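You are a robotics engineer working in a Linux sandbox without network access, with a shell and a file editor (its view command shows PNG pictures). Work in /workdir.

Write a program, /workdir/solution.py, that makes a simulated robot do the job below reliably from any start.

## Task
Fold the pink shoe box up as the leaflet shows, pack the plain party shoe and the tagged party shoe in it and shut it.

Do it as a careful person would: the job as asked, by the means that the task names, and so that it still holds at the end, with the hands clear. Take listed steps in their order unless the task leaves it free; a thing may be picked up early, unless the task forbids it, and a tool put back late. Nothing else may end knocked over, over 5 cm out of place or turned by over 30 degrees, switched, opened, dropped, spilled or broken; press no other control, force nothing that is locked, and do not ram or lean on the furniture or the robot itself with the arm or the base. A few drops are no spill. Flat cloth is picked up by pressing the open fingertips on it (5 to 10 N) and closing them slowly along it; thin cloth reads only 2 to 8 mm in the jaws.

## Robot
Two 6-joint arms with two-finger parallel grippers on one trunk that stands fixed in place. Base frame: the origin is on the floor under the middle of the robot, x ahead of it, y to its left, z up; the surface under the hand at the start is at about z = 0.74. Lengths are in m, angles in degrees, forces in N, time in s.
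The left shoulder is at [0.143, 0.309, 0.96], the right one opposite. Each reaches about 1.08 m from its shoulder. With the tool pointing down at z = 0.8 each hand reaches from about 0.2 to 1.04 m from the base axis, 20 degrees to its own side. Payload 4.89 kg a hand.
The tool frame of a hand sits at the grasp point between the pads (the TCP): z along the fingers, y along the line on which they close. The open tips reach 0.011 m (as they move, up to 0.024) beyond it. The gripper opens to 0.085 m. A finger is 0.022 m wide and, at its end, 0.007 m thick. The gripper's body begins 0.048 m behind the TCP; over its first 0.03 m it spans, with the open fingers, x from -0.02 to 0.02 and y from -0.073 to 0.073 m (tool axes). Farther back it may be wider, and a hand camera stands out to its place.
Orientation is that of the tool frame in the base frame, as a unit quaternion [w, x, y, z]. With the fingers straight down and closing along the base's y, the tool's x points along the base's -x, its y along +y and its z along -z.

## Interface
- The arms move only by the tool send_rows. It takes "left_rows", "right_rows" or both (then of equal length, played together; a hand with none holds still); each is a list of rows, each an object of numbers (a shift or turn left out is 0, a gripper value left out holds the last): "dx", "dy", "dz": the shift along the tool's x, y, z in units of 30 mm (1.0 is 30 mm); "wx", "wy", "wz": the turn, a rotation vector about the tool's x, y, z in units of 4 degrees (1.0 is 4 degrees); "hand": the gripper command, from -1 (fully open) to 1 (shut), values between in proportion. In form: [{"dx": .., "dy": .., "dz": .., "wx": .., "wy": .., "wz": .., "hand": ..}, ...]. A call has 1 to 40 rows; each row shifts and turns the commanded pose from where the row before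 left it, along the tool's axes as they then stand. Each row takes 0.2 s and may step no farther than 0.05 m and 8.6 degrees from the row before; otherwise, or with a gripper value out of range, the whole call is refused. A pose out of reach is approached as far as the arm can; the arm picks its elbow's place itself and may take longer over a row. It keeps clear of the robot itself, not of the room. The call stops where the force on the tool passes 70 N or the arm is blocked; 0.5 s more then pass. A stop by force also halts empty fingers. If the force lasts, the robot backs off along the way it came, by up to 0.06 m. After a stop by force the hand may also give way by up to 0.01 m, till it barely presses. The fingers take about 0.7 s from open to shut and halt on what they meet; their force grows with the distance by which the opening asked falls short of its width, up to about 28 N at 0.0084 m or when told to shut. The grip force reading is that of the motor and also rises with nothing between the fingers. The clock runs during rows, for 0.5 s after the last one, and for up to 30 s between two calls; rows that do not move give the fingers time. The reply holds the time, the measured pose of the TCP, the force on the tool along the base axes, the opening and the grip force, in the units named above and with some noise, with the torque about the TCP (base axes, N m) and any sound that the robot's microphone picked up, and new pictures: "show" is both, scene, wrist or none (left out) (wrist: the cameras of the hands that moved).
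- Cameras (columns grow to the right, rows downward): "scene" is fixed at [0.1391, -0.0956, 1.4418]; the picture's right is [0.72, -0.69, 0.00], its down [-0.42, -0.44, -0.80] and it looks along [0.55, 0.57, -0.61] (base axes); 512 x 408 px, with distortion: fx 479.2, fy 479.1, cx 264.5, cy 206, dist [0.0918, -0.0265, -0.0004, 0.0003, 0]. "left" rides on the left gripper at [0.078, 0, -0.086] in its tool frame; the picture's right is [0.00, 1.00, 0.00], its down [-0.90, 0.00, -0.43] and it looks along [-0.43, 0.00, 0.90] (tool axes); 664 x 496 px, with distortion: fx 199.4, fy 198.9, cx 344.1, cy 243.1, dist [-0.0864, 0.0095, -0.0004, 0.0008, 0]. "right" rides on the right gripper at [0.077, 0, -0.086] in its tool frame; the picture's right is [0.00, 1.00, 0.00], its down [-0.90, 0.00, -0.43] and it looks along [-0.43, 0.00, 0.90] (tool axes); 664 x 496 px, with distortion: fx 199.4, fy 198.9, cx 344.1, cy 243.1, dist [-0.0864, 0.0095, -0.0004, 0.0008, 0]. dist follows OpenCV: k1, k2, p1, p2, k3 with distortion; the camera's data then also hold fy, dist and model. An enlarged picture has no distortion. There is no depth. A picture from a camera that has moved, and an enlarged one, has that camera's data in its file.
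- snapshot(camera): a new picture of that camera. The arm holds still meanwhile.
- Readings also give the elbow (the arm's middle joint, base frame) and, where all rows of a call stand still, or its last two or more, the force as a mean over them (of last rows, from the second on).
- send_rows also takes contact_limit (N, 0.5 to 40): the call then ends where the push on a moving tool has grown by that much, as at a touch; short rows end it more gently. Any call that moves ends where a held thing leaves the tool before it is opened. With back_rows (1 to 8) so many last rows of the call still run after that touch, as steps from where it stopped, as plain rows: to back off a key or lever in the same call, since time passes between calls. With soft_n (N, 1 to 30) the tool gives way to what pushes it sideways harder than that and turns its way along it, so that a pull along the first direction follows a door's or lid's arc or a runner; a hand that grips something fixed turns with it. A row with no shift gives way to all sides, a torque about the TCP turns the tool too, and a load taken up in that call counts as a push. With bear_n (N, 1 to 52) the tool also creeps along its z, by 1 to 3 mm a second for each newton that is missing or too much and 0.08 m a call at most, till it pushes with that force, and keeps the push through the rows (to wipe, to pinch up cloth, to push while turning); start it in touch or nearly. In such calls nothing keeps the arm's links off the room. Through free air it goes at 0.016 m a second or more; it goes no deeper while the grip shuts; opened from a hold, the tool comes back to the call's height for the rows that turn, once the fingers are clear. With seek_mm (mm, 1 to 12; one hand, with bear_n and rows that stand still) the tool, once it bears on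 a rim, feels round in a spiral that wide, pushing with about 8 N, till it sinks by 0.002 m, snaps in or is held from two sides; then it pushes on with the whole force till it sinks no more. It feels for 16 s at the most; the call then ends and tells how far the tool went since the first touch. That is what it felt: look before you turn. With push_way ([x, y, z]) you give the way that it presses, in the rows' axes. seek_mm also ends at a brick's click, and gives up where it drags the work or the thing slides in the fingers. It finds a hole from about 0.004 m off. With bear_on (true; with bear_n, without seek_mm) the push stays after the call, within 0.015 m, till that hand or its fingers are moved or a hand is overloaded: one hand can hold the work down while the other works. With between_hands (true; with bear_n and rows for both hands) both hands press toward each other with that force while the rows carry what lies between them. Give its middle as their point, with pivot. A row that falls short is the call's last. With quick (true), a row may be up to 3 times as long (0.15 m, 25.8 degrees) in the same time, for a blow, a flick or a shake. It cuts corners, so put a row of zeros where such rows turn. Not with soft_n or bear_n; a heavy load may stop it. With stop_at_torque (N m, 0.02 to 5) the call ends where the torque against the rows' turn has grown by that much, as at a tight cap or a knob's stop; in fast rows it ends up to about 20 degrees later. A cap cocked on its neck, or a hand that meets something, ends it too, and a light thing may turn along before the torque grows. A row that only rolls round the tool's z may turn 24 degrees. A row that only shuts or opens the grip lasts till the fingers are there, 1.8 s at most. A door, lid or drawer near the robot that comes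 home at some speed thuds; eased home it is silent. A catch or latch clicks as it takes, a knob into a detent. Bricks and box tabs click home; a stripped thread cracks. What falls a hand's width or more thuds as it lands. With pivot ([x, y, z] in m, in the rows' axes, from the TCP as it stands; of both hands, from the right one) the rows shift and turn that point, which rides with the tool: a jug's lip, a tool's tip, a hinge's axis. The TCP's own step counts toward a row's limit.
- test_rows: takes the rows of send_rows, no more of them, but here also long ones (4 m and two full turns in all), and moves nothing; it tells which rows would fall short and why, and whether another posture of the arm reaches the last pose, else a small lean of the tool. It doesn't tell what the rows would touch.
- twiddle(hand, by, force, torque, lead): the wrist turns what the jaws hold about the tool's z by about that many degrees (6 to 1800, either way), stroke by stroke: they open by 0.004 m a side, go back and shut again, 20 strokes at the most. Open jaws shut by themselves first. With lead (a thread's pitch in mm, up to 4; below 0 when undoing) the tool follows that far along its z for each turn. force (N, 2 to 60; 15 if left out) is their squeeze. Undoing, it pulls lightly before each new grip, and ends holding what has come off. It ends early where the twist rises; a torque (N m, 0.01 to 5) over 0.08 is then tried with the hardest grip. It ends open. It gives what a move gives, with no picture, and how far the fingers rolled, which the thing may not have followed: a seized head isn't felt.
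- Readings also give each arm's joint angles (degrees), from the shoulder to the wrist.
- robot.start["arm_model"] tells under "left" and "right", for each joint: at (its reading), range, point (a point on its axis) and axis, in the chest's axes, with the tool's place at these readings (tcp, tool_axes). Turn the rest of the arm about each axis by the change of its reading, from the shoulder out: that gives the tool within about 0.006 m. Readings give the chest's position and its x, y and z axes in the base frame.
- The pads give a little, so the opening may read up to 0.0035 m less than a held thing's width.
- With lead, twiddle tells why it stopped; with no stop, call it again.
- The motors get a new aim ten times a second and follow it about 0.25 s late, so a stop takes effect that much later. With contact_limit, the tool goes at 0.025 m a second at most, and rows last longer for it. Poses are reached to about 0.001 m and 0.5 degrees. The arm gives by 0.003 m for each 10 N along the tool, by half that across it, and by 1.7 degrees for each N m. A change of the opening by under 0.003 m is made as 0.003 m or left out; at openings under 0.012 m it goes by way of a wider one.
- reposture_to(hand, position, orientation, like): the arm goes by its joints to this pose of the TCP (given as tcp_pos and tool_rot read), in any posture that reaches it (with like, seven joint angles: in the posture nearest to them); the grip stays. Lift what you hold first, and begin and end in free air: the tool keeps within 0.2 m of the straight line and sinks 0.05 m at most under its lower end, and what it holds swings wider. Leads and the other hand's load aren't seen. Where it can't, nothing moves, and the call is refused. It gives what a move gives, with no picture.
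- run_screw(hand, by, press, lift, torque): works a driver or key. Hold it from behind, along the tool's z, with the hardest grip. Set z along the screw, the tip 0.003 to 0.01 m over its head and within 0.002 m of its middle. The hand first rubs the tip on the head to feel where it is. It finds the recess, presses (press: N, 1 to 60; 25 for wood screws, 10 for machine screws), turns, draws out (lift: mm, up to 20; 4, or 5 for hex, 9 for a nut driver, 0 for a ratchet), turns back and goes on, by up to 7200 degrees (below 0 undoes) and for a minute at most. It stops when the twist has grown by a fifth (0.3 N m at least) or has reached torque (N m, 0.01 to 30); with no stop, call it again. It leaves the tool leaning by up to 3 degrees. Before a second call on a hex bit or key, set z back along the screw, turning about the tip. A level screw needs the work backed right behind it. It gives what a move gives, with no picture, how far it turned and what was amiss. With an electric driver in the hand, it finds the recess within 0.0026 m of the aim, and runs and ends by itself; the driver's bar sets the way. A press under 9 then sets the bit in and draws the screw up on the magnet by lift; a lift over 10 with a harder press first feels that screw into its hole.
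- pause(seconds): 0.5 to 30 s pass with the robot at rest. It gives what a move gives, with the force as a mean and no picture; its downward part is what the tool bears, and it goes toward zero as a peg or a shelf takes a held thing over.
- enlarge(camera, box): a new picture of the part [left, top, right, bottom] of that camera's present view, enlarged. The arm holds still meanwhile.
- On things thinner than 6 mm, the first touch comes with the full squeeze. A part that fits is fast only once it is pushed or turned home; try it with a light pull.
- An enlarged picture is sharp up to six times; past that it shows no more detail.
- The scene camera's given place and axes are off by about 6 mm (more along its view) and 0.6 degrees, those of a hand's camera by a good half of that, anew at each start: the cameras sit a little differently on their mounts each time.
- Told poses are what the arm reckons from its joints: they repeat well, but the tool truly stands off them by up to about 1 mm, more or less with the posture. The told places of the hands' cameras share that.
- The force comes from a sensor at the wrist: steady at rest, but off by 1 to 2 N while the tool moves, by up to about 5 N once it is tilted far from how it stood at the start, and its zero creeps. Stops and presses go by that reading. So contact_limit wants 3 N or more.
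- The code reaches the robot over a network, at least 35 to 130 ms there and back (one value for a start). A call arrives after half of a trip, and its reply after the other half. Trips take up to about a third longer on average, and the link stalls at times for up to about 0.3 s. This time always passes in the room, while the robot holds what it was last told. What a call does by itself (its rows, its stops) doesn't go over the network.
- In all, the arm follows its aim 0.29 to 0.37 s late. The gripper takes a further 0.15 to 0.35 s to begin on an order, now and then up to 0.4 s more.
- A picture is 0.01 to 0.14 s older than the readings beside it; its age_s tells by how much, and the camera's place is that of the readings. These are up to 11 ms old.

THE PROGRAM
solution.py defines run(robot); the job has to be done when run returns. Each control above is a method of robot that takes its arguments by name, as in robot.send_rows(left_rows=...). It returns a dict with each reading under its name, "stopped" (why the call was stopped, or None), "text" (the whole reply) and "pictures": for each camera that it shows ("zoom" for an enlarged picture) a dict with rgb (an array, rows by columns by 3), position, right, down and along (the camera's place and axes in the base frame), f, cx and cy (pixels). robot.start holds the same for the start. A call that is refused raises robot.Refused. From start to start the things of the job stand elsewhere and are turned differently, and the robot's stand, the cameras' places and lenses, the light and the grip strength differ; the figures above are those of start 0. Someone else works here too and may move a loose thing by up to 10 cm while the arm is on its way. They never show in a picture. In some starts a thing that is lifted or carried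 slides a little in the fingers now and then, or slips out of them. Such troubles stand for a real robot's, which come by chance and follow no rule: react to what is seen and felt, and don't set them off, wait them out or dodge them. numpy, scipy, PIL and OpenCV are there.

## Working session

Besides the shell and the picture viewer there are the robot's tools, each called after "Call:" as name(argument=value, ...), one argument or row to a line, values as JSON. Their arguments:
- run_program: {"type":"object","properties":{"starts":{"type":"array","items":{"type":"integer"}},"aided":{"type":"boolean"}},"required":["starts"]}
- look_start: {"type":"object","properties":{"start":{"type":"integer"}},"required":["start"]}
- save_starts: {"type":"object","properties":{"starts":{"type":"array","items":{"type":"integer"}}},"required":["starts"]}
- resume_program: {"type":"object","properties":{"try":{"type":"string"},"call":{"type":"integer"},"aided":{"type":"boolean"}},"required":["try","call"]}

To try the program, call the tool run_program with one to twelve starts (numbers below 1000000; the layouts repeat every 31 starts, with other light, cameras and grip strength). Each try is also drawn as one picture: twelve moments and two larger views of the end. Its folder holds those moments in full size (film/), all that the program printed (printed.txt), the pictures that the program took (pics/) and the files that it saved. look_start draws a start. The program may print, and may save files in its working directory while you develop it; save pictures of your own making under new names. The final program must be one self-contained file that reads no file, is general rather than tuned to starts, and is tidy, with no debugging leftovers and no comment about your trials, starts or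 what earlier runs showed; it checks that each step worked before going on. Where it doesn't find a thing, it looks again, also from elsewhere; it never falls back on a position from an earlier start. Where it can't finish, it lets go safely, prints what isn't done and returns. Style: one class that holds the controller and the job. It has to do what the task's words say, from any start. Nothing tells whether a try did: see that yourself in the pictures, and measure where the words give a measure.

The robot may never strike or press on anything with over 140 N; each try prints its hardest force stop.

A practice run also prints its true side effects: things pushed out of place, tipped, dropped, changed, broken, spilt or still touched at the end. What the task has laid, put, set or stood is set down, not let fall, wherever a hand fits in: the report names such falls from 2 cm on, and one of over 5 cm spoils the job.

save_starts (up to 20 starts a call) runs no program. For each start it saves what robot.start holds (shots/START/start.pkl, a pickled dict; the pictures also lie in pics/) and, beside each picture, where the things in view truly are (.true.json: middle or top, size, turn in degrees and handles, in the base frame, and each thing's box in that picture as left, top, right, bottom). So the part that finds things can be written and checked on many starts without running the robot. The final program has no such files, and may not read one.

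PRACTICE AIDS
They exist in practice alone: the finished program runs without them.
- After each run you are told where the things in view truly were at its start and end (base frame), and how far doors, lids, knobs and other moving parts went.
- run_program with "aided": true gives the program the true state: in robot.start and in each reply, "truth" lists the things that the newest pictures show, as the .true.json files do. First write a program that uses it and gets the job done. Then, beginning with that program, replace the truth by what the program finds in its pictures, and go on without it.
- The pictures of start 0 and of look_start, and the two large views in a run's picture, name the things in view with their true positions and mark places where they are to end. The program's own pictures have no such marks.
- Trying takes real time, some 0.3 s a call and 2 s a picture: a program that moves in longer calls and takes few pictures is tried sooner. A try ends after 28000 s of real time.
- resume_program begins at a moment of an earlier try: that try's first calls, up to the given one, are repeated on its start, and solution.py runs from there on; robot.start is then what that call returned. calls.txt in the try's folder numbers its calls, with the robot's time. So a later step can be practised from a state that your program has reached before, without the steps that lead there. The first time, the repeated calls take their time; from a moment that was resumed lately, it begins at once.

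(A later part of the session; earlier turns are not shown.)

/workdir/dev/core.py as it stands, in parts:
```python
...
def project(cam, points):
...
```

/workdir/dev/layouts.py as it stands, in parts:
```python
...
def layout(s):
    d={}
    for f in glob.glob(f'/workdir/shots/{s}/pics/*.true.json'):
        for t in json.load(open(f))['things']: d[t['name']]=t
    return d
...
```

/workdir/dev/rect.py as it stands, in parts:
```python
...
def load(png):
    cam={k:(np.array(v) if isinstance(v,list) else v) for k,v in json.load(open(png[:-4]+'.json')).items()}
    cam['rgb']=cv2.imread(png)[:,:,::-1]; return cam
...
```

```bash
cd /workdir; ls; cat dev/core.py; cat dev/steps.py; cat dev/dbg.py; cat dev/mk.sh
```

```text
dev
old
pics
runs
shots
solution.py
start0
import numpy as np
import cv2
from scipy.spatial.transform import Rotation

HANDS = ('left', 'right')
U, V, Z = np.eye(3)


def vec(*x):
    return np.array(x, float)


def unit(v):
    return np.asarray(v, float) / np.linalg.norm(v)


def sin(a):
    return np.sin(np.radians(a))


def cos(a):
    return np.cos(np.radians(a))


def turn(axis, degrees):
    return Rotation.from_rotvec(unit(axis) * np.radians(degrees)).as_matrix()


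def frame(z, x):
    z = unit(z)
    x = unit(x - z * (x @ z))
    return np.column_stack([x, np.cross(z, x), z])


def tool(lean_u=0.0, lean_v=0.0, camera=180.0):
    """Axes of a tool that points down, its back end leaning toward +u and +v, its camera toward an azimuth."""
    axes = frame(-Z, vec(cos(camera), sin(camera), 0))
    lean = np.hypot(lean_u, lean_v)
    return turn(vec(-lean_v, lean_u, 0), lean) @ axes if lean else axes


def finger_reach(gap):
    """How far the fingertips reach beyond the TCP at an opening."""
    return np.sqrt(57.5 ** 2 - (gap / 2 - 5.7) ** 2) - 33.3


def project(cam, points):
    d = points - 1000 * np.asarray(cam['position'])
    depth = d @ cam['along']
    x, y = d @ cam['right'] / depth, d @ cam['down'] / depth
    if 'dist' in cam:
        k1, k2, p1, p2, k3 = cam['dist']
        r2 = x * x + y * y
        g = 1 + r2 * (k1 + r2 * (k2 + r2 * k3))
        x, y = x * g + 2 * p1 * x * y + p2 * (r2 + 2 * x * x), y * g + p1 * (r2 + 2 * y * y) + 2 * p2 * x * y
    return np.stack([cam['f'] * x + cam['cx'], cam.get('fy', cam['f']) * y + cam['cy']], -1)


class Core:
    def __init__(self, robot):
        self.robot = robot
        self.now = robot.start
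        self.aim = {}
        self.gap = {h: min(85.0, 1000 * self.now[h + '_gripper_width']) for h in HANDS}
        for h in HANDS:
            self.resync(h)
        self.origin, self.axes = np.zeros(3), np.eye(3)

    def place_box(self, x, y, angle):
        self.origin, self.axes = vec(x, y, 740.0), turn(Z, angle)

    def measured(self, h):
        w, x, y, z = self.now[h + '_tool_rot']
        return 1000 * np.array(self.now[h + '_tcp_pos']), Rotation.from_quat([x, y, z, w]).as_matrix()

    def resync(self, h):
        self.aim[h] = self.measured(h)

    def width(self, h):
        return 1000 * self.now[h + '_gripper_width']

    def tip(self, h):
        p, axes = self.measured(h)
        return self.axes.T @ (p + axes[:, 2] * finger_reach(self.width(h)) - self.origin)

    def force(self, h):
        return self.axes.T @ np.array(self.now[h + '_force'])

    def pose(self, tip, axes, gap=0.0):
        """The TCP pose that puts the point between the fingertips at a place in the box frame."""
        axes = self.axes @ axes
        return self.origin + self.axes @ np.asarray(tip, float) - axes[:, 2] * finger_reach(gap), axes, gap

    def rows(self, paths, step, spin):
        length = max(len(p) for p in paths.values())
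        at = {h: self.aim[h] + (self.gap[h],) for h in paths}
        rows = {h: [] for h in paths}
        for i in range(length):
            goal = {h: p[min(i, len(p) - 1)] for h, p in paths.items()}
            twist = {h: Rotation.from_matrix(at[h][1].T @ goal[h][1]).as_rotvec(degrees=True) for h in paths}
            count = max(1, *(int(np.ceil(max(np.linalg.norm(goal[h][0] - at[h][0]) / step,
                                             np.linalg.norm(twist[h]) / spin) - 1e-6)) for h in paths))
            for h in paths:
                axes = at[h][1]
                for j in range(1, count + 1):
                    shift = axes.T @ (goal[h][0] - at[h][0]) / count / 30
                    gap = at[h][2] + (goal[h][2] - at[h][2]) * j / count
                    values = [*shift, *(twist[h] / count / 4), np.clip(1 - 2 * gap / 85, -1, 1)]
                    rows[h].append(dict(zip(('dx', 'dy', 'dz', 'wx', 'wy', 'wz', 'hand'), map(float, values))))
                    axes = axes @ Rotation.from_rotvec(twist[h] / count, degrees=True).as_matrix()
            at = goal
        return rows, at

    def move(self, paths, step=30.0, spin=8.0, wait=0, **options):
        """Play a pose or a list of poses for each hand; False where the robot stopped early."""
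        paths = {h: p if isinstance(p, list) else [p] for h, p in paths.items()}
        rows, end = self.rows(paths, step, spin)
        for h in paths:
            rows[h] += [{}] * wait
            self.aim[h], self.gap[h] = end[h][:2], end[h][2]
        for i in range(0, len(rows[h]), 40):
            self.now = self.robot.send_rows(**{h + '_rows': r[i:i + 40] for h, r in rows.items()}, **options)
            if self.now['stopped']:
                for h in paths:
                    self.resync(h)
                return False
        return True

    def grip(self, h, gap):
        self.move({h: self.aim[h] + (gap,)}, wait=2)
        return self.width(h)

    def shift(self, h, by, **options):
        """Shift a hand that may be pressing on something, and take its aim anew in free air."""
        p, axes = self.aim[h]
        self.move({h: (p + self.axes @ by, axes, self.gap[h])}, **options)
        self.resync(h)

    def press(self, h, tip, axes, newtons):
        """Set the shut fingers on a flat part of the card and leave them pressing there."""
        self.move({h: [self.pose(tip + 30 * Z, axes), self.pose(tip + 8 * Z, axes)]}, step=25)
        self.now = self.robot.send_rows(**{h + '_rows': [{}] * 8}, bear_n=newtons, bear_on=True,
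                                        push_way=[float(x) for x in axes.T @ -Z])
        self.resync(h)


class Steps(Core):
    def against(self, point, normal, axes):
        """The pose in which the shut fingertips touch the card, whose middle plane holds the point, from the normal's side."""
        stand = 1.3 + 11 * abs(normal @ axes[:, 0]) + 5.5 * abs(normal @ axes[:, 1])
        return self.pose(point + stand * normal, axes)

    def push_arc(self, hinge, out, up, radius, angles, axes):
        """Poses that push a flap, which lies along out and folds toward up, through the angles."""
        return [self.against(hinge + radius * (cos(a) * out + sin(a) * up), sin(a) * out - cos(a) * up, axes)
                for a in angles]

    def hook_arc(self, hinge, out, length, depth, angles, axes):
        """Poses that fold a flap up with a finger that leans outward and reaches so far under its free edge."""
        slope = np.degrees(np.arctan2(-axes[2, 2], -axes[:, 2] @ out)) + 7
        poses = []
        for a in angles:
            b = max(a, slope)
            edge = hinge + length * (cos(a) * out + sin(a) * Z)
            under = min(depth, (edge[2] - 8) / sin(b))
            poses.append(self.against(edge - under * (cos(b) * out + sin(b) * Z), sin(b) * out - cos(b) * Z, axes))
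        return poses

    def pick_up_edge(self, h, hinge, out, length, axes, newtons, angle):
        """Lift the free edge of a flat flap by the friction of an upright finger that is pushed against it."""
        def at(r, z):
            return self.pose(hinge + (r + 11) * out + z * Z, axes)
        self.move({h: [at(length + 9, 40), at(length + 9, 7)]}, step=25)
        rest = self.force(h)
        self.move({h: at(length + 9, -4)}, step=2, contact_limit=3)
        low = self.tip(h)[2] - 0.5
        reach = length - newtons / 4
        for _ in range(4):
            self.move({h: at(reach, low)}, step=2, wait=2)
            push = (self.force(h) - rest) @ out
            if push > newtons - 1.5:
                break
            reach -= min(4, (newtons - push) / 3)
        centre = (self.tip(h) - hinge) @ out - 11 - length
        radius = reach - centre
        self.move({h: [at(centre + radius * cos(a), low + radius * sin(a)) for a in np.linspace(0, angle, 22)[1:]]}, wait=1)
        lifted = (self.force(h) - rest) @ (cos(angle) * out + sin(angle) * Z)
        print('lifted', lifted, 'centre', centre)
        self.move({h: at(length + 14, length * sin(angle) * 0.8)}, step=8)
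        self.resync(h)

    def raise_front(self):
        self.move({'left': self.pose((-152, -30, 70), tool(0.5, 0, 180)), 'right': self.pose((40, -30, 70), tool(0, -30))})
        self.press('right', vec(40, -30, 2.6), tool(0, -30), 45)
        self.pick_up_edge('left', vec(-69, -30, 0), -U, 63, tool(0.5, 0, 180), 18, 48)
        self.finish_front()

    def finish_front(self):
        axes, hinge = tool(-35, 0, 270), vec(-68, 30, 1.3)
        self.move({'left': [self.pose((-155, 30, 30), axes), self.pose((-145, 30, 8), axes)]})
        for r in ((10, 18, 26), (34, 42, 50), (60, 70, 80, 90), range(100, 141, 10)):
            self.move({'left': self.hook_arc(hinge, -U, 63, 15, r, axes)}, step=7, wait=1); self.say('', ['right'])
        self.peek('pushed')
        self.move({'left': self.push_arc(hinge, -U, Z, 52, (120, 100, 80), axes) + [self.pose((-95, 30, 90), axes)]}, step=12)
        self.shift('right', 100 * Z)
        self.resync('left')

    def raise_lid(self):
        down, side = tool(0, 0, 270), tool(0, -58, 120)
        self.move({'left': [self.pose((-70, 35, 90), down, 35)] * 2,
                   'right': [self.pose((80, -100, 150), tool(0, -35, 150)), self.pose((205, -195, 130), side)]})
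        self.move({'left': self.pose((-70, 35, 33), down, 35)})
        self.grip('left', 0)
        pivot = vec(0, 238, 0)
        roll = [self.pose(pivot + turn(U, -a) @ (vec(-70, 35, 33) - pivot), turn(U, -a) @ down) for a in (0, 6, 12, 17)]
        self.move({'left': roll}, step=8, wait=1)
        self.peek('rolled', at=(80, 0, 40), size=280)
        self.move({'right': [self.pose((205, -190, 62), side), self.pose((205, -120, 62), side)]}, step=20)
        self.move({'left': roll[::-1]}, step=8)
        self.grip('left', 35)
        self.move({'left': self.pose((-70, 35, 100), down, 35)})
        self.peek('rests', at=(80, 0, 40), size=280)
        self.move({'left': self.pose((-15, -20, 100), tool(-20, 0, 180))})
        self.press('left', vec(-15, -20, 2.6), tool(-20, 0, 180), 35)
        self.peek('held', at=(80, 0, 40), size=280, rebox=True)
        hinge = vec(69, -124, 1.3)
        self.move({'right': self.push_arc(hinge, U, Z, 147, range(30, 111, 10), side)}, step=15, wait=1)
        self.peek('up', at=(80, 0, 80), size=280)
        self.move({'right': self.push_arc(hinge, U, Z, 147, range(100, 49, -10), side)}, step=20)
        self.shift('right', -70 * V + 30 * Z)
        self.shift('left', 110 * Z)
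        self.peek('free', at=(80, 0, 80), size=280, rebox=True)
np.set_printoptions(precision=1, suppress=True, linewidth=220)
class Spy:
    def __init__(s, robot): s.r = robot; s.start = robot.start; s.n = 0; s.Refused = robot.Refused
    def __getattr__(s, k):
        f = getattr(s.r, k)
        def g(**kw):
            out = f(**kw); s.n += 1; return out
        return g
class Debug:
    verbose = True
    def setup(s):
        s.scene = s.robot.start.get('pictures', {}).get('scene')
    def things(s, rep):
        t = rep.get('truth') or []
        return t['things'] if isinstance(t, dict) else t
    def truebox(s, rep):
        for t in s.things(rep):
            if t['name'] == 'pink shoe box':
                s.place_box(t['centre'][0] * 1000, t['centre'][1] * 1000, t['yaw'] + 90); return True
    def move(s, paths, tag='', **kw):
        ok = super().move(paths, **kw)
        if tag or not ok or s.verbose: s.say(tag, paths)
        return ok
    def press(s, h, *a, **k):
        r = super().press(h, *a, **k); s.say('pressed', [h]); return r
    def say(s, tag, hs=HANDS):
        out = f"[{s.robot.n}] {tag}"
        for h in hs:
            e = s.axes.T @ (s.measured(h)[0] - s.aim[h][0])
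            out += f" |{h[0]} {s.tip(h)} F{s.force(h)} w{s.width(h):.1f}" + (f" err{e}" if np.abs(e).max() > 1.2 else '')
        if s.now['stopped']: out += ' STOP ' + str(s.now['stopped'])[:260]
        for l in s.now['text'].split('\n'):
            if 'sound' in l or 'click' in l or 'short' in l: out += ' ## ' + l[:150]
        print(' '.join(out.split()))
    def state(s, rep, tag=''):
        o = []
        for t in s.things(rep):
            nm = t['name']
            if 'now' in t and 'pink' in nm: o.append(''.join(w[0] for w in nm.split()[3:]).upper() + f"={t['now']:.0f}")
            elif nm == 'pink shoe box':
                a = (t['yaw'] + 90 - np.degrees(np.arctan2(s.axes[1, 0], s.axes[0, 0])) + 180) % 360 - 180
                o.insert(0, f" box {s.axes.T @ (1000 * vec(*t['centre']) - s.origin)} a{a:.1f} t{t['tilt']}")
        print('   TRUTH', tag, ' '.join(sorted(o)))
    def save(s, pic, tag):
        im = np.ascontiguousarray(pic['rgb'][:, :, ::-1]); cv2.putText(im, f'{s.robot.n} {tag}', (5, 18), 0, 0.6, (0, 255, 255), 2)
        cv2.imwrite(f'v_{s.robot.n:03d}.png', im)
    def peek(s, tag='', cam='scene', at=(0, 0, 40), size=200, rebox=False):
        if cam == 'scene':
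            if s.scene is None: s.scene = s.robot.snapshot(camera='scene')['pictures']['scene']
            c = s.scene; P = s.origin + s.axes @ vec(*at); m = project(c, P); r = size * c['f'] / np.linalg.norm(P - 1000 * np.array(c['position']))
            b = [max(0, m[0] - r), max(0, m[1] - r * .8), min(511, m[0] + r), min(407, m[1] + r * .8)]
            rep = s.robot.enlarge(camera='scene', box=[int(x) for x in b]); pic = rep['pictures']['zoom']
        else:
            rep = s.robot.snapshot(camera=cam); pic = rep['pictures'][cam]
        s.state(rep, tag); s.save(pic, tag)
        if rebox: s.truebox(rep)
        return rep
#!/bin/sh
cd /workdir; cat dev/core.py dev/steps.py dev/dbg.py > solution.py
cat >> solution.py <<EOT
class J(Debug, Steps): pass
def run(robot):
    d = J(Spy(robot)); d.setup(); d.truebox(robot.start) or d.peek('start', rebox=True)
EOT
sed 's/^/    /' >> solution.py
```

```bash
cd /workdir; cat dev/model.py; cat dev/chk.py; cat dev/layouts.py; cat dev/sheet.py; sed -n '/^def run/,$p' solution.py
```

```text
"offline clearance and reach model"
import sys,pickle,json,numpy as np,cv2
sys.path.insert(0,'/workdir/dev')
from core import *
np.set_printoptions(precision=1, suppress=True, linewidth=220)
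def boxpts(c,h,R=np.eye(3),d=5):
    ax=[np.linspace(-x,x,max(2,int(np.ceil(2*x/d))+1)) for x in h]
    P=np.stack(np.meshgrid(*ax,indexing='ij'),-1).reshape(-1,3)
    P=P[(np.abs(np.abs(P)-h)<1e-6).any(1)]
    return P@R.T+c
def bar(a,b,hx,r):
    a,b=vec(0,*a),vec(0,*b); R=frame(b-a,U); return boxpts((a+b)/2,vec(hx,r,np.linalg.norm(b-a)/2+r*.7),R)
def cyl(r,z0,z1):
    a=np.arange(0,360,12); return np.array([[r*cos(x),r*sin(x),z] for x in a for z in np.arange(z0,z1+1,8)])
def gripper(gap):
    "points in the tool frame (TCP origin), by part"
    t=finger_reach(gap); g=gap/2; parts={}
    jz=t-44; ang=np.degrees(np.arcsin((g-5.7)/57.5)); a=39.8-ang
    el=vec(30.6+31.5*cos(a)+3.76*sin(a),-83.8+31.5*sin(a)-3.76*cos(a))
    f=boxpts(vec(0,g+3,t-18.7),vec(11,3,18.7),d=3); f2=boxpts(vec(0,g+7,t-30),vec(8,5,10),d=3)
    link=np.vstack([bar((g+7,jz),(g+25.7,jz-7),13.5,6.5),bar((g+25.7,jz-7),el,13.5,7),bar(el,(30.6,-83.8),6,7),bar((12.7,-77.3),(g+7,jz),19.5,6)])
    m=vec(1,-1,1)
    parts['finger+']=np.vstack([f,f2]); parts['finger-']=np.vstack([f,f2])*m
    parts['link']=np.vstack([link,link*m])
    parts['body']=np.vstack([cyl(38,-142,-90),boxpts(vec(0,0,-78),vec(30,37,12),d=8)])
    parts['cam']=np.vstack([boxpts(vec(85,0,-101),vec(15,15,13),turn(V,-25.5)),boxpts(vec(57,0,-113),vec(22,5,5),turn(V,-25))])
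    parts['plug']=boxpts(vec(-49,0,-108),vec(13,18,22))
    parts['wrist']=cyl(42,-290,-145)
    return parts
SHAPES={'wall':[(0,-105),(63,-105),(63,105),(0,105)],'ear':[(0,2),(60,2),(64,6),(64,44),(40,57),(0,60.5)],
 'outer':[(0,-70.5),(63,-70.5),(63,70.5),(0,70.5)],'top':[(0,-67),(6.7,-67),(6.7,67),(0,67)],'inner':[(0,-67),(60,-63.5),(60,63.5),(0,67)],
 'lid':[(0,-97),(134.5,-97),(134.5,97),(0,97)],'wing':[(0,0),(15,4),(29,15),(42,33),(53,58),(53,108),(0,126)],
 'tuck':[(0,-92),(37,-92),(51,-86),(57,-72),(57,72),(51,86),(37,92),(0,92)],'base':[(-69,-108),(69,-108),(69,108),(-69,108)]}
def panels(a):
    "name -> (origin, outward direction, direction along the crease, polygon)"
    g=lambda k:a.get(k,0); out={'base':(1.3*Z,U,V,SHAPES['base'])}
    def fold(o,d,n,ang): return o,cos(ang)*d+sin(ang)*n,cos(ang)*n-sin(ang)*d
    for nm,e in(('F',-1),('B',1)):
        o,d,n=fold(vec(69*e,0,1.3),e*U,Z,g(nm+'W')); out[nm+'W']=(o,d,V,SHAPES['wall'])
        for sn,s in(('L',1),('R',-1)):
            o2,d2,_=fold(o+105*s*V,s*V,n,g(sn+nm+'E')); out[sn+nm+'E']=(o2,d2,d,SHAPES['ear'])
    o,d,n=fold(o+63*d,d,n,g('L')); out['L']=(o,d,V,SHAPES['lid'])
    o2,d2,_=fold(o+134.5*d,d,n,g('T')); out['T']=(o2,d2,V,SHAPES['tuck'])
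    for sn,s in(('L',1),('R',-1)):
        o2,d2,_=fold(o+97*s*V,s*V,n,g(sn+'LW')); out[sn+'LW']=(o2,d2,d,SHAPES['wing'])
        o2,d2,n2=fold(vec(0,108.3*s,1.3),s*V,Z,g(sn+'OW')); out[sn+'OW']=(o2,d2,U,SHAPES['outer'])
        o2,d2,n2=fold(o2+63.2*d2,d2,n2,g(sn+'WT')); out[sn+'WT']=(o2,d2,U,SHAPES['top'])
        o2,d2,n2=fold(o2+6.7*d2,d2,n2,g(sn+'IW')); out[sn+'IW']=(o2,d2,U,SHAPES['inner'])
    return out
def dist(P,panel):
    o,d,c,poly=panel; q=P-o; x=np.stack([q@d,q@c],1); h=np.abs(q@np.cross(d,c))-1.3
    poly=np.array(poly,float); e=np.roll(poly,-1,0)-poly
    rel=x[:,None]-poly; t=np.clip((rel*e).sum(-1)/(e*e).sum(-1),0,1); dd=np.linalg.norm(rel-t[...,None]*e,axis=-1).min(1)
    cr=e[:,0]*rel[...,1]-e[:,1]*rel[...,0]; dd[(cr>=0).all(1)|(cr<=0).all(1)]=0
    return np.hypot(dd,np.maximum(h,0))
_g={}
def clear(tip,R,gap,angles,limit=12):
    if round(gap) not in _g: _g[round(gap)]=gripper(gap)
    tcp=np.asarray(tip,float)-R[:,2]*finger_reach(gap); out={}
    pan=panels(angles)
    for k,P in _g[round(gap)].items():
        P=P@R.T+tcp
        if P[:,2].min()<limit: out[k+':table']=P[:,2].min()
        for n,p in pan.items():
            d=dist(P,p).min()
            if d<limit: out[k+':'+n]=d
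    return out
def sweep(items,limit=12):
    best={}
    for i,it in enumerate(items):
        for k,v in clear(*it,limit=limit).items():
            if k not in best or v<best[k][0]: best[k]=(v,i)
    return ' '.join(f'{k}={v:.0f}@{i}' for k,(v,i) in sorted(best.items(),key=lambda kv:kv[1]))
class Arm:
    def __init__(s,h,start=None):
        st=start or pickle.load(open('/workdir/shots/10/start.pkl','rb')); m=st['arm_model'][h]; i=[0,1,3,4,5,6]; c=1000*vec(*st['chest position'])
        s.at=np.array(m['at'])[i]; s.range=np.array(m['range'])[i]; s.pt=1000*np.array(m['point'])[i]+c; s.ax=np.array([unit(m['axis'][k]) for k in i])
        s.tcp=1000*np.array(m['tcp'])+c; s.R=quat2(st[h+'_tool_rot']); s.q=s.at.copy()
    def fk(s,q):
        R=np.eye(3); t=np.zeros(3); pts=[]; axs=[]
        Rs=Rotation.from_rotvec(s.ax*np.radians(q-s.at)[:,None]).as_matrix()
        for p,a,Q in zip(s.pt,s.ax,Rs):
            pts.append(R@p+t); axs.append(R@a); t=t+R@(p-Q@p); R=R@Q
        return R@s.tcp+t,R@s.R,np.array(pts),np.array(axs)
    def ik(s,p,R,q=None):
        q=(s.q if q is None else q).copy()
        for it in range(40):
            p0,R0,pts,axs=s.fk(q); e=np.r_[p-p0,300*Rotation.from_matrix(R@R0.T).as_rotvec()]
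            if np.abs(e).max()<.3: break
            J=np.vstack([np.cross(axs,p0-pts).T,300*axs.T]); dq=J.T@np.linalg.solve(J@J.T+100*np.eye(6),e)
            q=np.clip(q+np.degrees(dq)*min(1,.3/np.abs(dq).max()),*s.range.T)
        s.q=q; return np.abs(e).max()
    def capsules(s,q=None):
        p,R,pts,ax=s.fk(s.q if q is None else q); b,sh,el,w1,w2,fl=pts; a=ax[1]; side=np.sign((el-sh)@a)
        e0=el-a*((el-sh)@a); wc=fl-R[:,2]*100
        return [(sh,e0,58),(e0,el,62),(el,w1,45),(w1-a*side*-40,w2,48),(w2,wc,45),(wc-R[:,2]*40,fl+R[:,2]*60,45),(p-R[:,2]*70-R[:,1]*45,p-R[:,2]*70+R[:,1]*45,22),(p-R[:,2]*100,p-R[:,2]*100+R[:,0]*85,22),(p-R[:,2]*50,p+R[:,2]*15,14)]
def quat2(q): return Rotation.from_quat([q[1],q[2],q[3],q[0]]).as_matrix()
def capdist(A,B):
    t=np.linspace(0,1,12)[:,None]; best=1e9
    for a0,a1,ra in A:
        for b0,b1,rb in B:
            best=min(best,np.linalg.norm((a0+t*(a1-a0))[:,None]-(b0+t*(b1-b0))[None],axis=-1).min()-ra-rb)
    return best
if __name__=='__main__':
    ims=[]
    for f,(gap,cam) in zip(('002','005','008'),((0,180),(0,110),(40,250))):
        c={k:np.array(v) for k,v in json.load(open(f'/workdir/runs/013_start10/pics/{f}_zoom.json')).items()}; im=cv2.imread(f'/workdir/runs/013_start10/pics/{f}_zoom.png')
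        B=turn(Z,-36); R=B@tool(0,0,cam); tcp=vec(659,-12,860)-R[:,2]*finger_reach(gap); im=cv2.resize(im,None,fx=2,fy=2)
        for k,P in gripper(gap).items():
            if k=='wrist': continue
            m=cv2.convexHull((2*project(c,P@R.T+tcp)).astype(np.int32)); cv2.polylines(im,[m],True,(0,255,0),1)
        ims.append(im[200:850,250:950])
    cv2.imwrite('/workdir/pics/fit.png',np.hstack(ims))
import sys; sys.path.insert(0,'/workdir/dev')
from model import *
from layouts import layout
def world(c,a,tip,R,gap=0):
    B=turn(Z,a); R=B@R; return c+B@vec(*tip)-R[:,2]*finger_reach(gap),R
def follow(arm,poses,n=6):
    p0,R0=arm.fk(arm.q)[:2]; worst=0
    for p,R in poses:
        rv=Rotation.from_matrix(R0.T@R).as_rotvec()
        for t in np.linspace(0,1,n+1)[1:]: worst=max(worst,arm.ik(p0+(p-p0)*t,R0@Rotation.from_rotvec(rv*t).as_matrix()))
        p0,R0=p,R
    return worst
if __name__=='__main__':
  for cam in (90,135):
    RW=tool(0,-52,cam)
    print(cam,sweep([(vec(69+150*cos(a)+7*sin(a),-128,150*sin(a)-7*cos(a)),RW,0,dict(BW=a)) for a in range(25,110,20)],25))
    for s in range(16):
        b=layout(s)['pink shoe box']; c=vec(*b['centre'][:2],.74)*1000; a=b['yaw']+90
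        R=Arm('right'); L=Arm('left')
        e=follow(R,[world(c,a,(60,-100,150),tool(0,-30,180)),world(c,a,(215,-190,65),RW)]); q=R.q.copy(); low=min(min(x[2],y[2])-r for x,y,r in R.capsules()[:5])-740
        e=max(e,follow(R,[world(c,a,(69+150*cos(t),-128,150*sin(t)),RW) for t in (30,70,110)]))
        e2=follow(L,[world(c,a,(-20,-20,3),tool(-20,0,180))])
        print(s,f'err {e:.0f} {e2:.0f} low {low:.0f} arms {capdist(R.capsules(),L.capsules()):.0f}',q,R.q)
  for u,l in((-20,20),(-30,25),(-30,30)):
    for bw in (100,105,110): print(u,l,bw,sweep([(vec(u,-20,6),tool(-l,0,180),0,dict(BW=bw,L=9,FW=48))],30))
import json,glob,numpy as np,pickle
def layout(s):
    d={}
    for f in glob.glob(f'/workdir/shots/{s}/pics/*.true.json'):
        for t in json.load(open(f))['things']: d[t['name']]=t
    return d
if __name__=='__main__':
  for s in range(16):
    d=layout(s); b=d['pink shoe box']; c=np.array(b['centre']); a=np.radians(b['yaw']+90)
    R=np.array([[np.cos(a),np.sin(a),0],[-np.sin(a),np.cos(a),0],[0,0,1]])
    out=[f'{s:2d} {c[0]:.3f} {c[1]:.3f} a={np.degrees(a):.0f}']
    for k in ['plain party shoe','tagged party shoe','leaflet']:
        if k in d: out.append(f"{k[:5]} {np.round(1000*(R@(np.array(d[k]['centre'])-c))[:2])} {(d[k]['yaw']-np.degrees(a)+180)%360-180:.0f}")
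    print('  '.join(out))
import sys,glob,cv2,numpy as np,os
d=sys.argv[1] if len(sys.argv)>1 and sys.argv[1]!='-' else max(glob.glob('/workdir/runs/*'),key=lambda p:int(os.path.basename(p).split('_')[0]))
fs=sorted(glob.glob(d+'/**/v_*.png',recursive=True))
if len(sys.argv)>2: fs=eval('fs['+sys.argv[2]+']')
print(d,len(fs))
if fs:
    n=len(fs); cols=2 if n<=4 else 3 if n<=9 else 4
    W={2:640,3:512,4:440}[cols]; Hh=int(W*.8)
    ims=[cv2.resize(cv2.imread(f),(W,Hh),interpolation=cv2.INTER_AREA) for f in fs]
    ims=[np.clip(255*(i/255.)**0.75,0,255).astype(np.uint8) for i in ims]
    ims+=[ims[0]*0]*(-n%cols)
    cv2.imwrite('/workdir/pics/sheet.png',np.vstack([np.hstack(ims[i:i+cols]) for i in range(0,len(ims),cols)]))
if len(sys.argv)<=2: print(open(d+'/printed.txt').read())
def run(robot):
    d = J(Spy(robot)); d.setup(); d.truebox(robot.start) or d.peek('start', rebox=True)
    d.place_box(661,-12,-35); d.verbose=False
    axes, hinge = tool(-35, 0, 270), vec(-69, 30, 1.3)
    arc = lambda r: d.move({'left': d.hook_arc(hinge, -U, 63, 15, r, axes)}, step=7)
    def fw(tag):
        rep = d.robot.snapshot(camera='scene'); print(tag, f"t={d.now['clock']:.1f}", [round(t['now'],1) for t in d.things(rep) if t['name'].endswith('front wall')], d.force('left'))
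    d.move({'left': [d.pose((-155, 30, 30), axes), d.pose((-145, 30, 8), axes)]})
    arc(range(10, 101, 10)); fw('bent'); arc((80, 60, 40, 25)); fw('rest')
    for dwell in (0, 0, 3, 10, 30):
        arc(range(30, 101, 10)); fw('bent')
        if dwell:
            d.now = d.robot.pause(seconds=dwell); fw(f'dwelt {dwell}')
        arc((80, 60, 40, 25)); fw('rest')
    d.robot.pause(seconds=30); fw('rest later')
    arc(range(30, 141, 10)); fw('bent'); d.now = d.robot.pause(seconds=10); fw('dwelt'); arc((120, 100, 80, 60, 40)); fw('rest')
    d.robot.pause(seconds=30); fw('rest later')
```

View /workdir/shots/10/pics/000_scene.png

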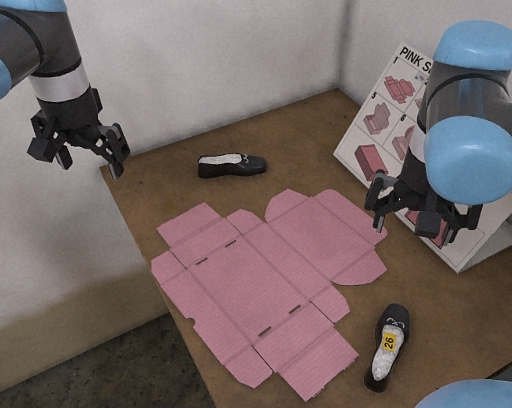

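```bash
cd /workdir; ls shots/10/pics runs runs/019_start10; python3 dev/layouts.py; cat runs/019_start10/printed.txt
```

```text
runs:
002_start0
003_start10
004_start10
005_start10
006_start10
007_start10
008_start10
009_start10
010_start10
011_start10
012_start10
013_start10
014_start10
015_start10
016_start10
017_start10
018_start10
019_start10

runs/019_start10:
calls.txt
film
film.png
pics
printed.txt
solution.py

shots/10/pics:
000_left.json
000_left.png
000_left.true.json
000_right.json
000_right.png
000_right.true.json
000_scene.json
000_scene.png
000_scene.true.json
 0 0.549 0.478 a=2  plain [202. 245.] 23  tagge [  88. -297.] 15
 1 0.676 -0.088 a=-18  plain [309. 130.] -39  tagge [  68. -281.] -6
 2 0.627 -0.085 a=-39  plain [248. 233.] -26  tagge [ 139. -272.] -14  leafl [431. -50.] -98
 3 0.614 0.001 a=-71  plain [-55. 305.] 35  tagge [ 336. -101.] 55  leafl [417. 203.] -64
 4 0.564 -0.064 a=-32  plain [277. 234.] -6  tagge [  27. -278.] 8
 5 0.692 0.069 a=-65  plain [120. 306.] 15  tagge [ 279. -190.] 27  leafl [450. 106.] -70
 6 0.691 0.047 a=-58  plain [ -2. 315.] -9  tagge [ 226. -207.] 32
 7 0.690 -0.004 a=-54  plain [161. 261.] -1  tagge [ 267. -199.] -24
 8 0.699 -0.057 a=-28  plain [198. 215.] -37  tagge [  67. -330.] -11
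 9 0.675 -0.140 a=-59  plain [133. 269.] 11  tagge [ 225. -223.] 21
10 0.659 -0.012 a=-36  plain [177. 292.] -28  tagge [ 114. -258.] 24
11 0.534 -0.047 a=-26  plain [269. 268.] -55  tagge [  20. -284.] -20
12 0.664 0.011 a=-66  plain [166. 313.] 48  tagge [ 220. -231.] 18
13 0.664 -0.038 a=-59  plain [180. 257.] 17  tagge [ 248. -233.] 29
14 0.704 0.084 a=-53  plain [178. 238.] 5  tagge [ 221. -260.] 18
15 0.630 0.035 a=-30  plain [296. 210.] -13  tagge [ 113. -302.] -38
bent t=29.7 [97.6] [-3.7  0.2 -0.4]
rest t=33.1 [48.2] [0.2 0.9 0.8]
bent t=36.9 [98.1] [-4.1  2.4 -0.6]
rest t=40.3 [51.0] [-0.1  1.3  0.4]
bent t=44.1 [98.6] [-3.6  1.9 -0.8]
rest t=47.5 [52.9] [0.  0.9 0.5]
bent t=51.3 [98.7] [-3.9  0.8 -1. ]
dwelt 3 t=55.0 [98.7] [-3.5  1.  -0.4]
rest t=58.5 [56.4] [0.1 0.8 0.6]
bent t=62.3 [99.0] [-3.5  1.1 -1.6]
dwelt 10 t=73.0 [99.2] [-3.2  1.6 -0.6]
rest t=76.4 [57.7] [0.4 1.2 0.6]
bent t=80.2 [99.7] [-3.5  2.1 -0.8]
dwelt 30 t=111.0 [99.7] [-3.   2.  -0.1]
rest t=114.4 [58.1] [0.  1.  0.6]
rest later t=114.4 [58.0] [0.  1.  0.6]
bent t=150.5 [138.5] [-9.2  0.5  4. ]
dwelt t=161.2 [138.9] [-7.3  0.8  3.3]
rest t=165.2 [82.3] [0.1 0.8 0.6]
rest later t=165.2 [82.3] [0.1 0.8 0.6]
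```

```bash
cd /workdir; cat > dev/tops.py <<'EOF'
import sys; sys.path.insert(0,'/workdir/dev')
from model import *
from layouts import layout
ims=[]
for s in range(16):
    st=pickle.load(open(f'/workdir/shots/{s}/start.pkl','rb'))
    b=layout(s)['pink shoe box']; cy=b['centre'][1]*1000
    X,Y=np.meshgrid(np.arange(1250,150,-3.),np.arange(cy+600,cy-600,-3.),indexing='ij'); P=np.stack([X,Y,X*0+740],-1)
    out=np.zeros(X.shape+(3,),np.uint8)
    for k in ('left','right','scene'):
        c=st['pictures'][k]; c={kk:(np.array(v) if kk!='model' else v) for kk,v in c.items()}
        m=project(c,P).astype(np.float32); d=P-1000*c['position']; dep=d@c['along']; r=np.hypot(d@c['right'],d@c['down'])/dep
        ok=(dep>0)&(r<2.2)&(m[...,0]>0)&(m[...,1]>0)&(m[...,0]<c['rgb'].shape[1]-1)&(m[...,1]<c['rgb'].shape[0]-1)
        w=cv2.remap(c['rgb'],m[...,0],m[...,1],cv2.INTER_LINEAR); out[ok]=w[ok]
    out=np.ascontiguousarray(out[:,:,::-1]); cv2.putText(out,str(s),(5,20),0,.7,(0,255,255),2)
    for x in (400,600,800,1000): cv2.line(out,(0,(1250-x)//3),(8,(1250-x)//3),(0,255,0),2)
    ims.append(np.clip(255*(out/255.)**.7,0,255).astype(np.uint8))
cv2.imwrite('/workdir/pics/tops.png',np.vstack([np.hstack(ims[i:i+4]) for i in range(0,16,4)]))
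EOF
python3 dev/tops.py
```

```text
(no output)
```

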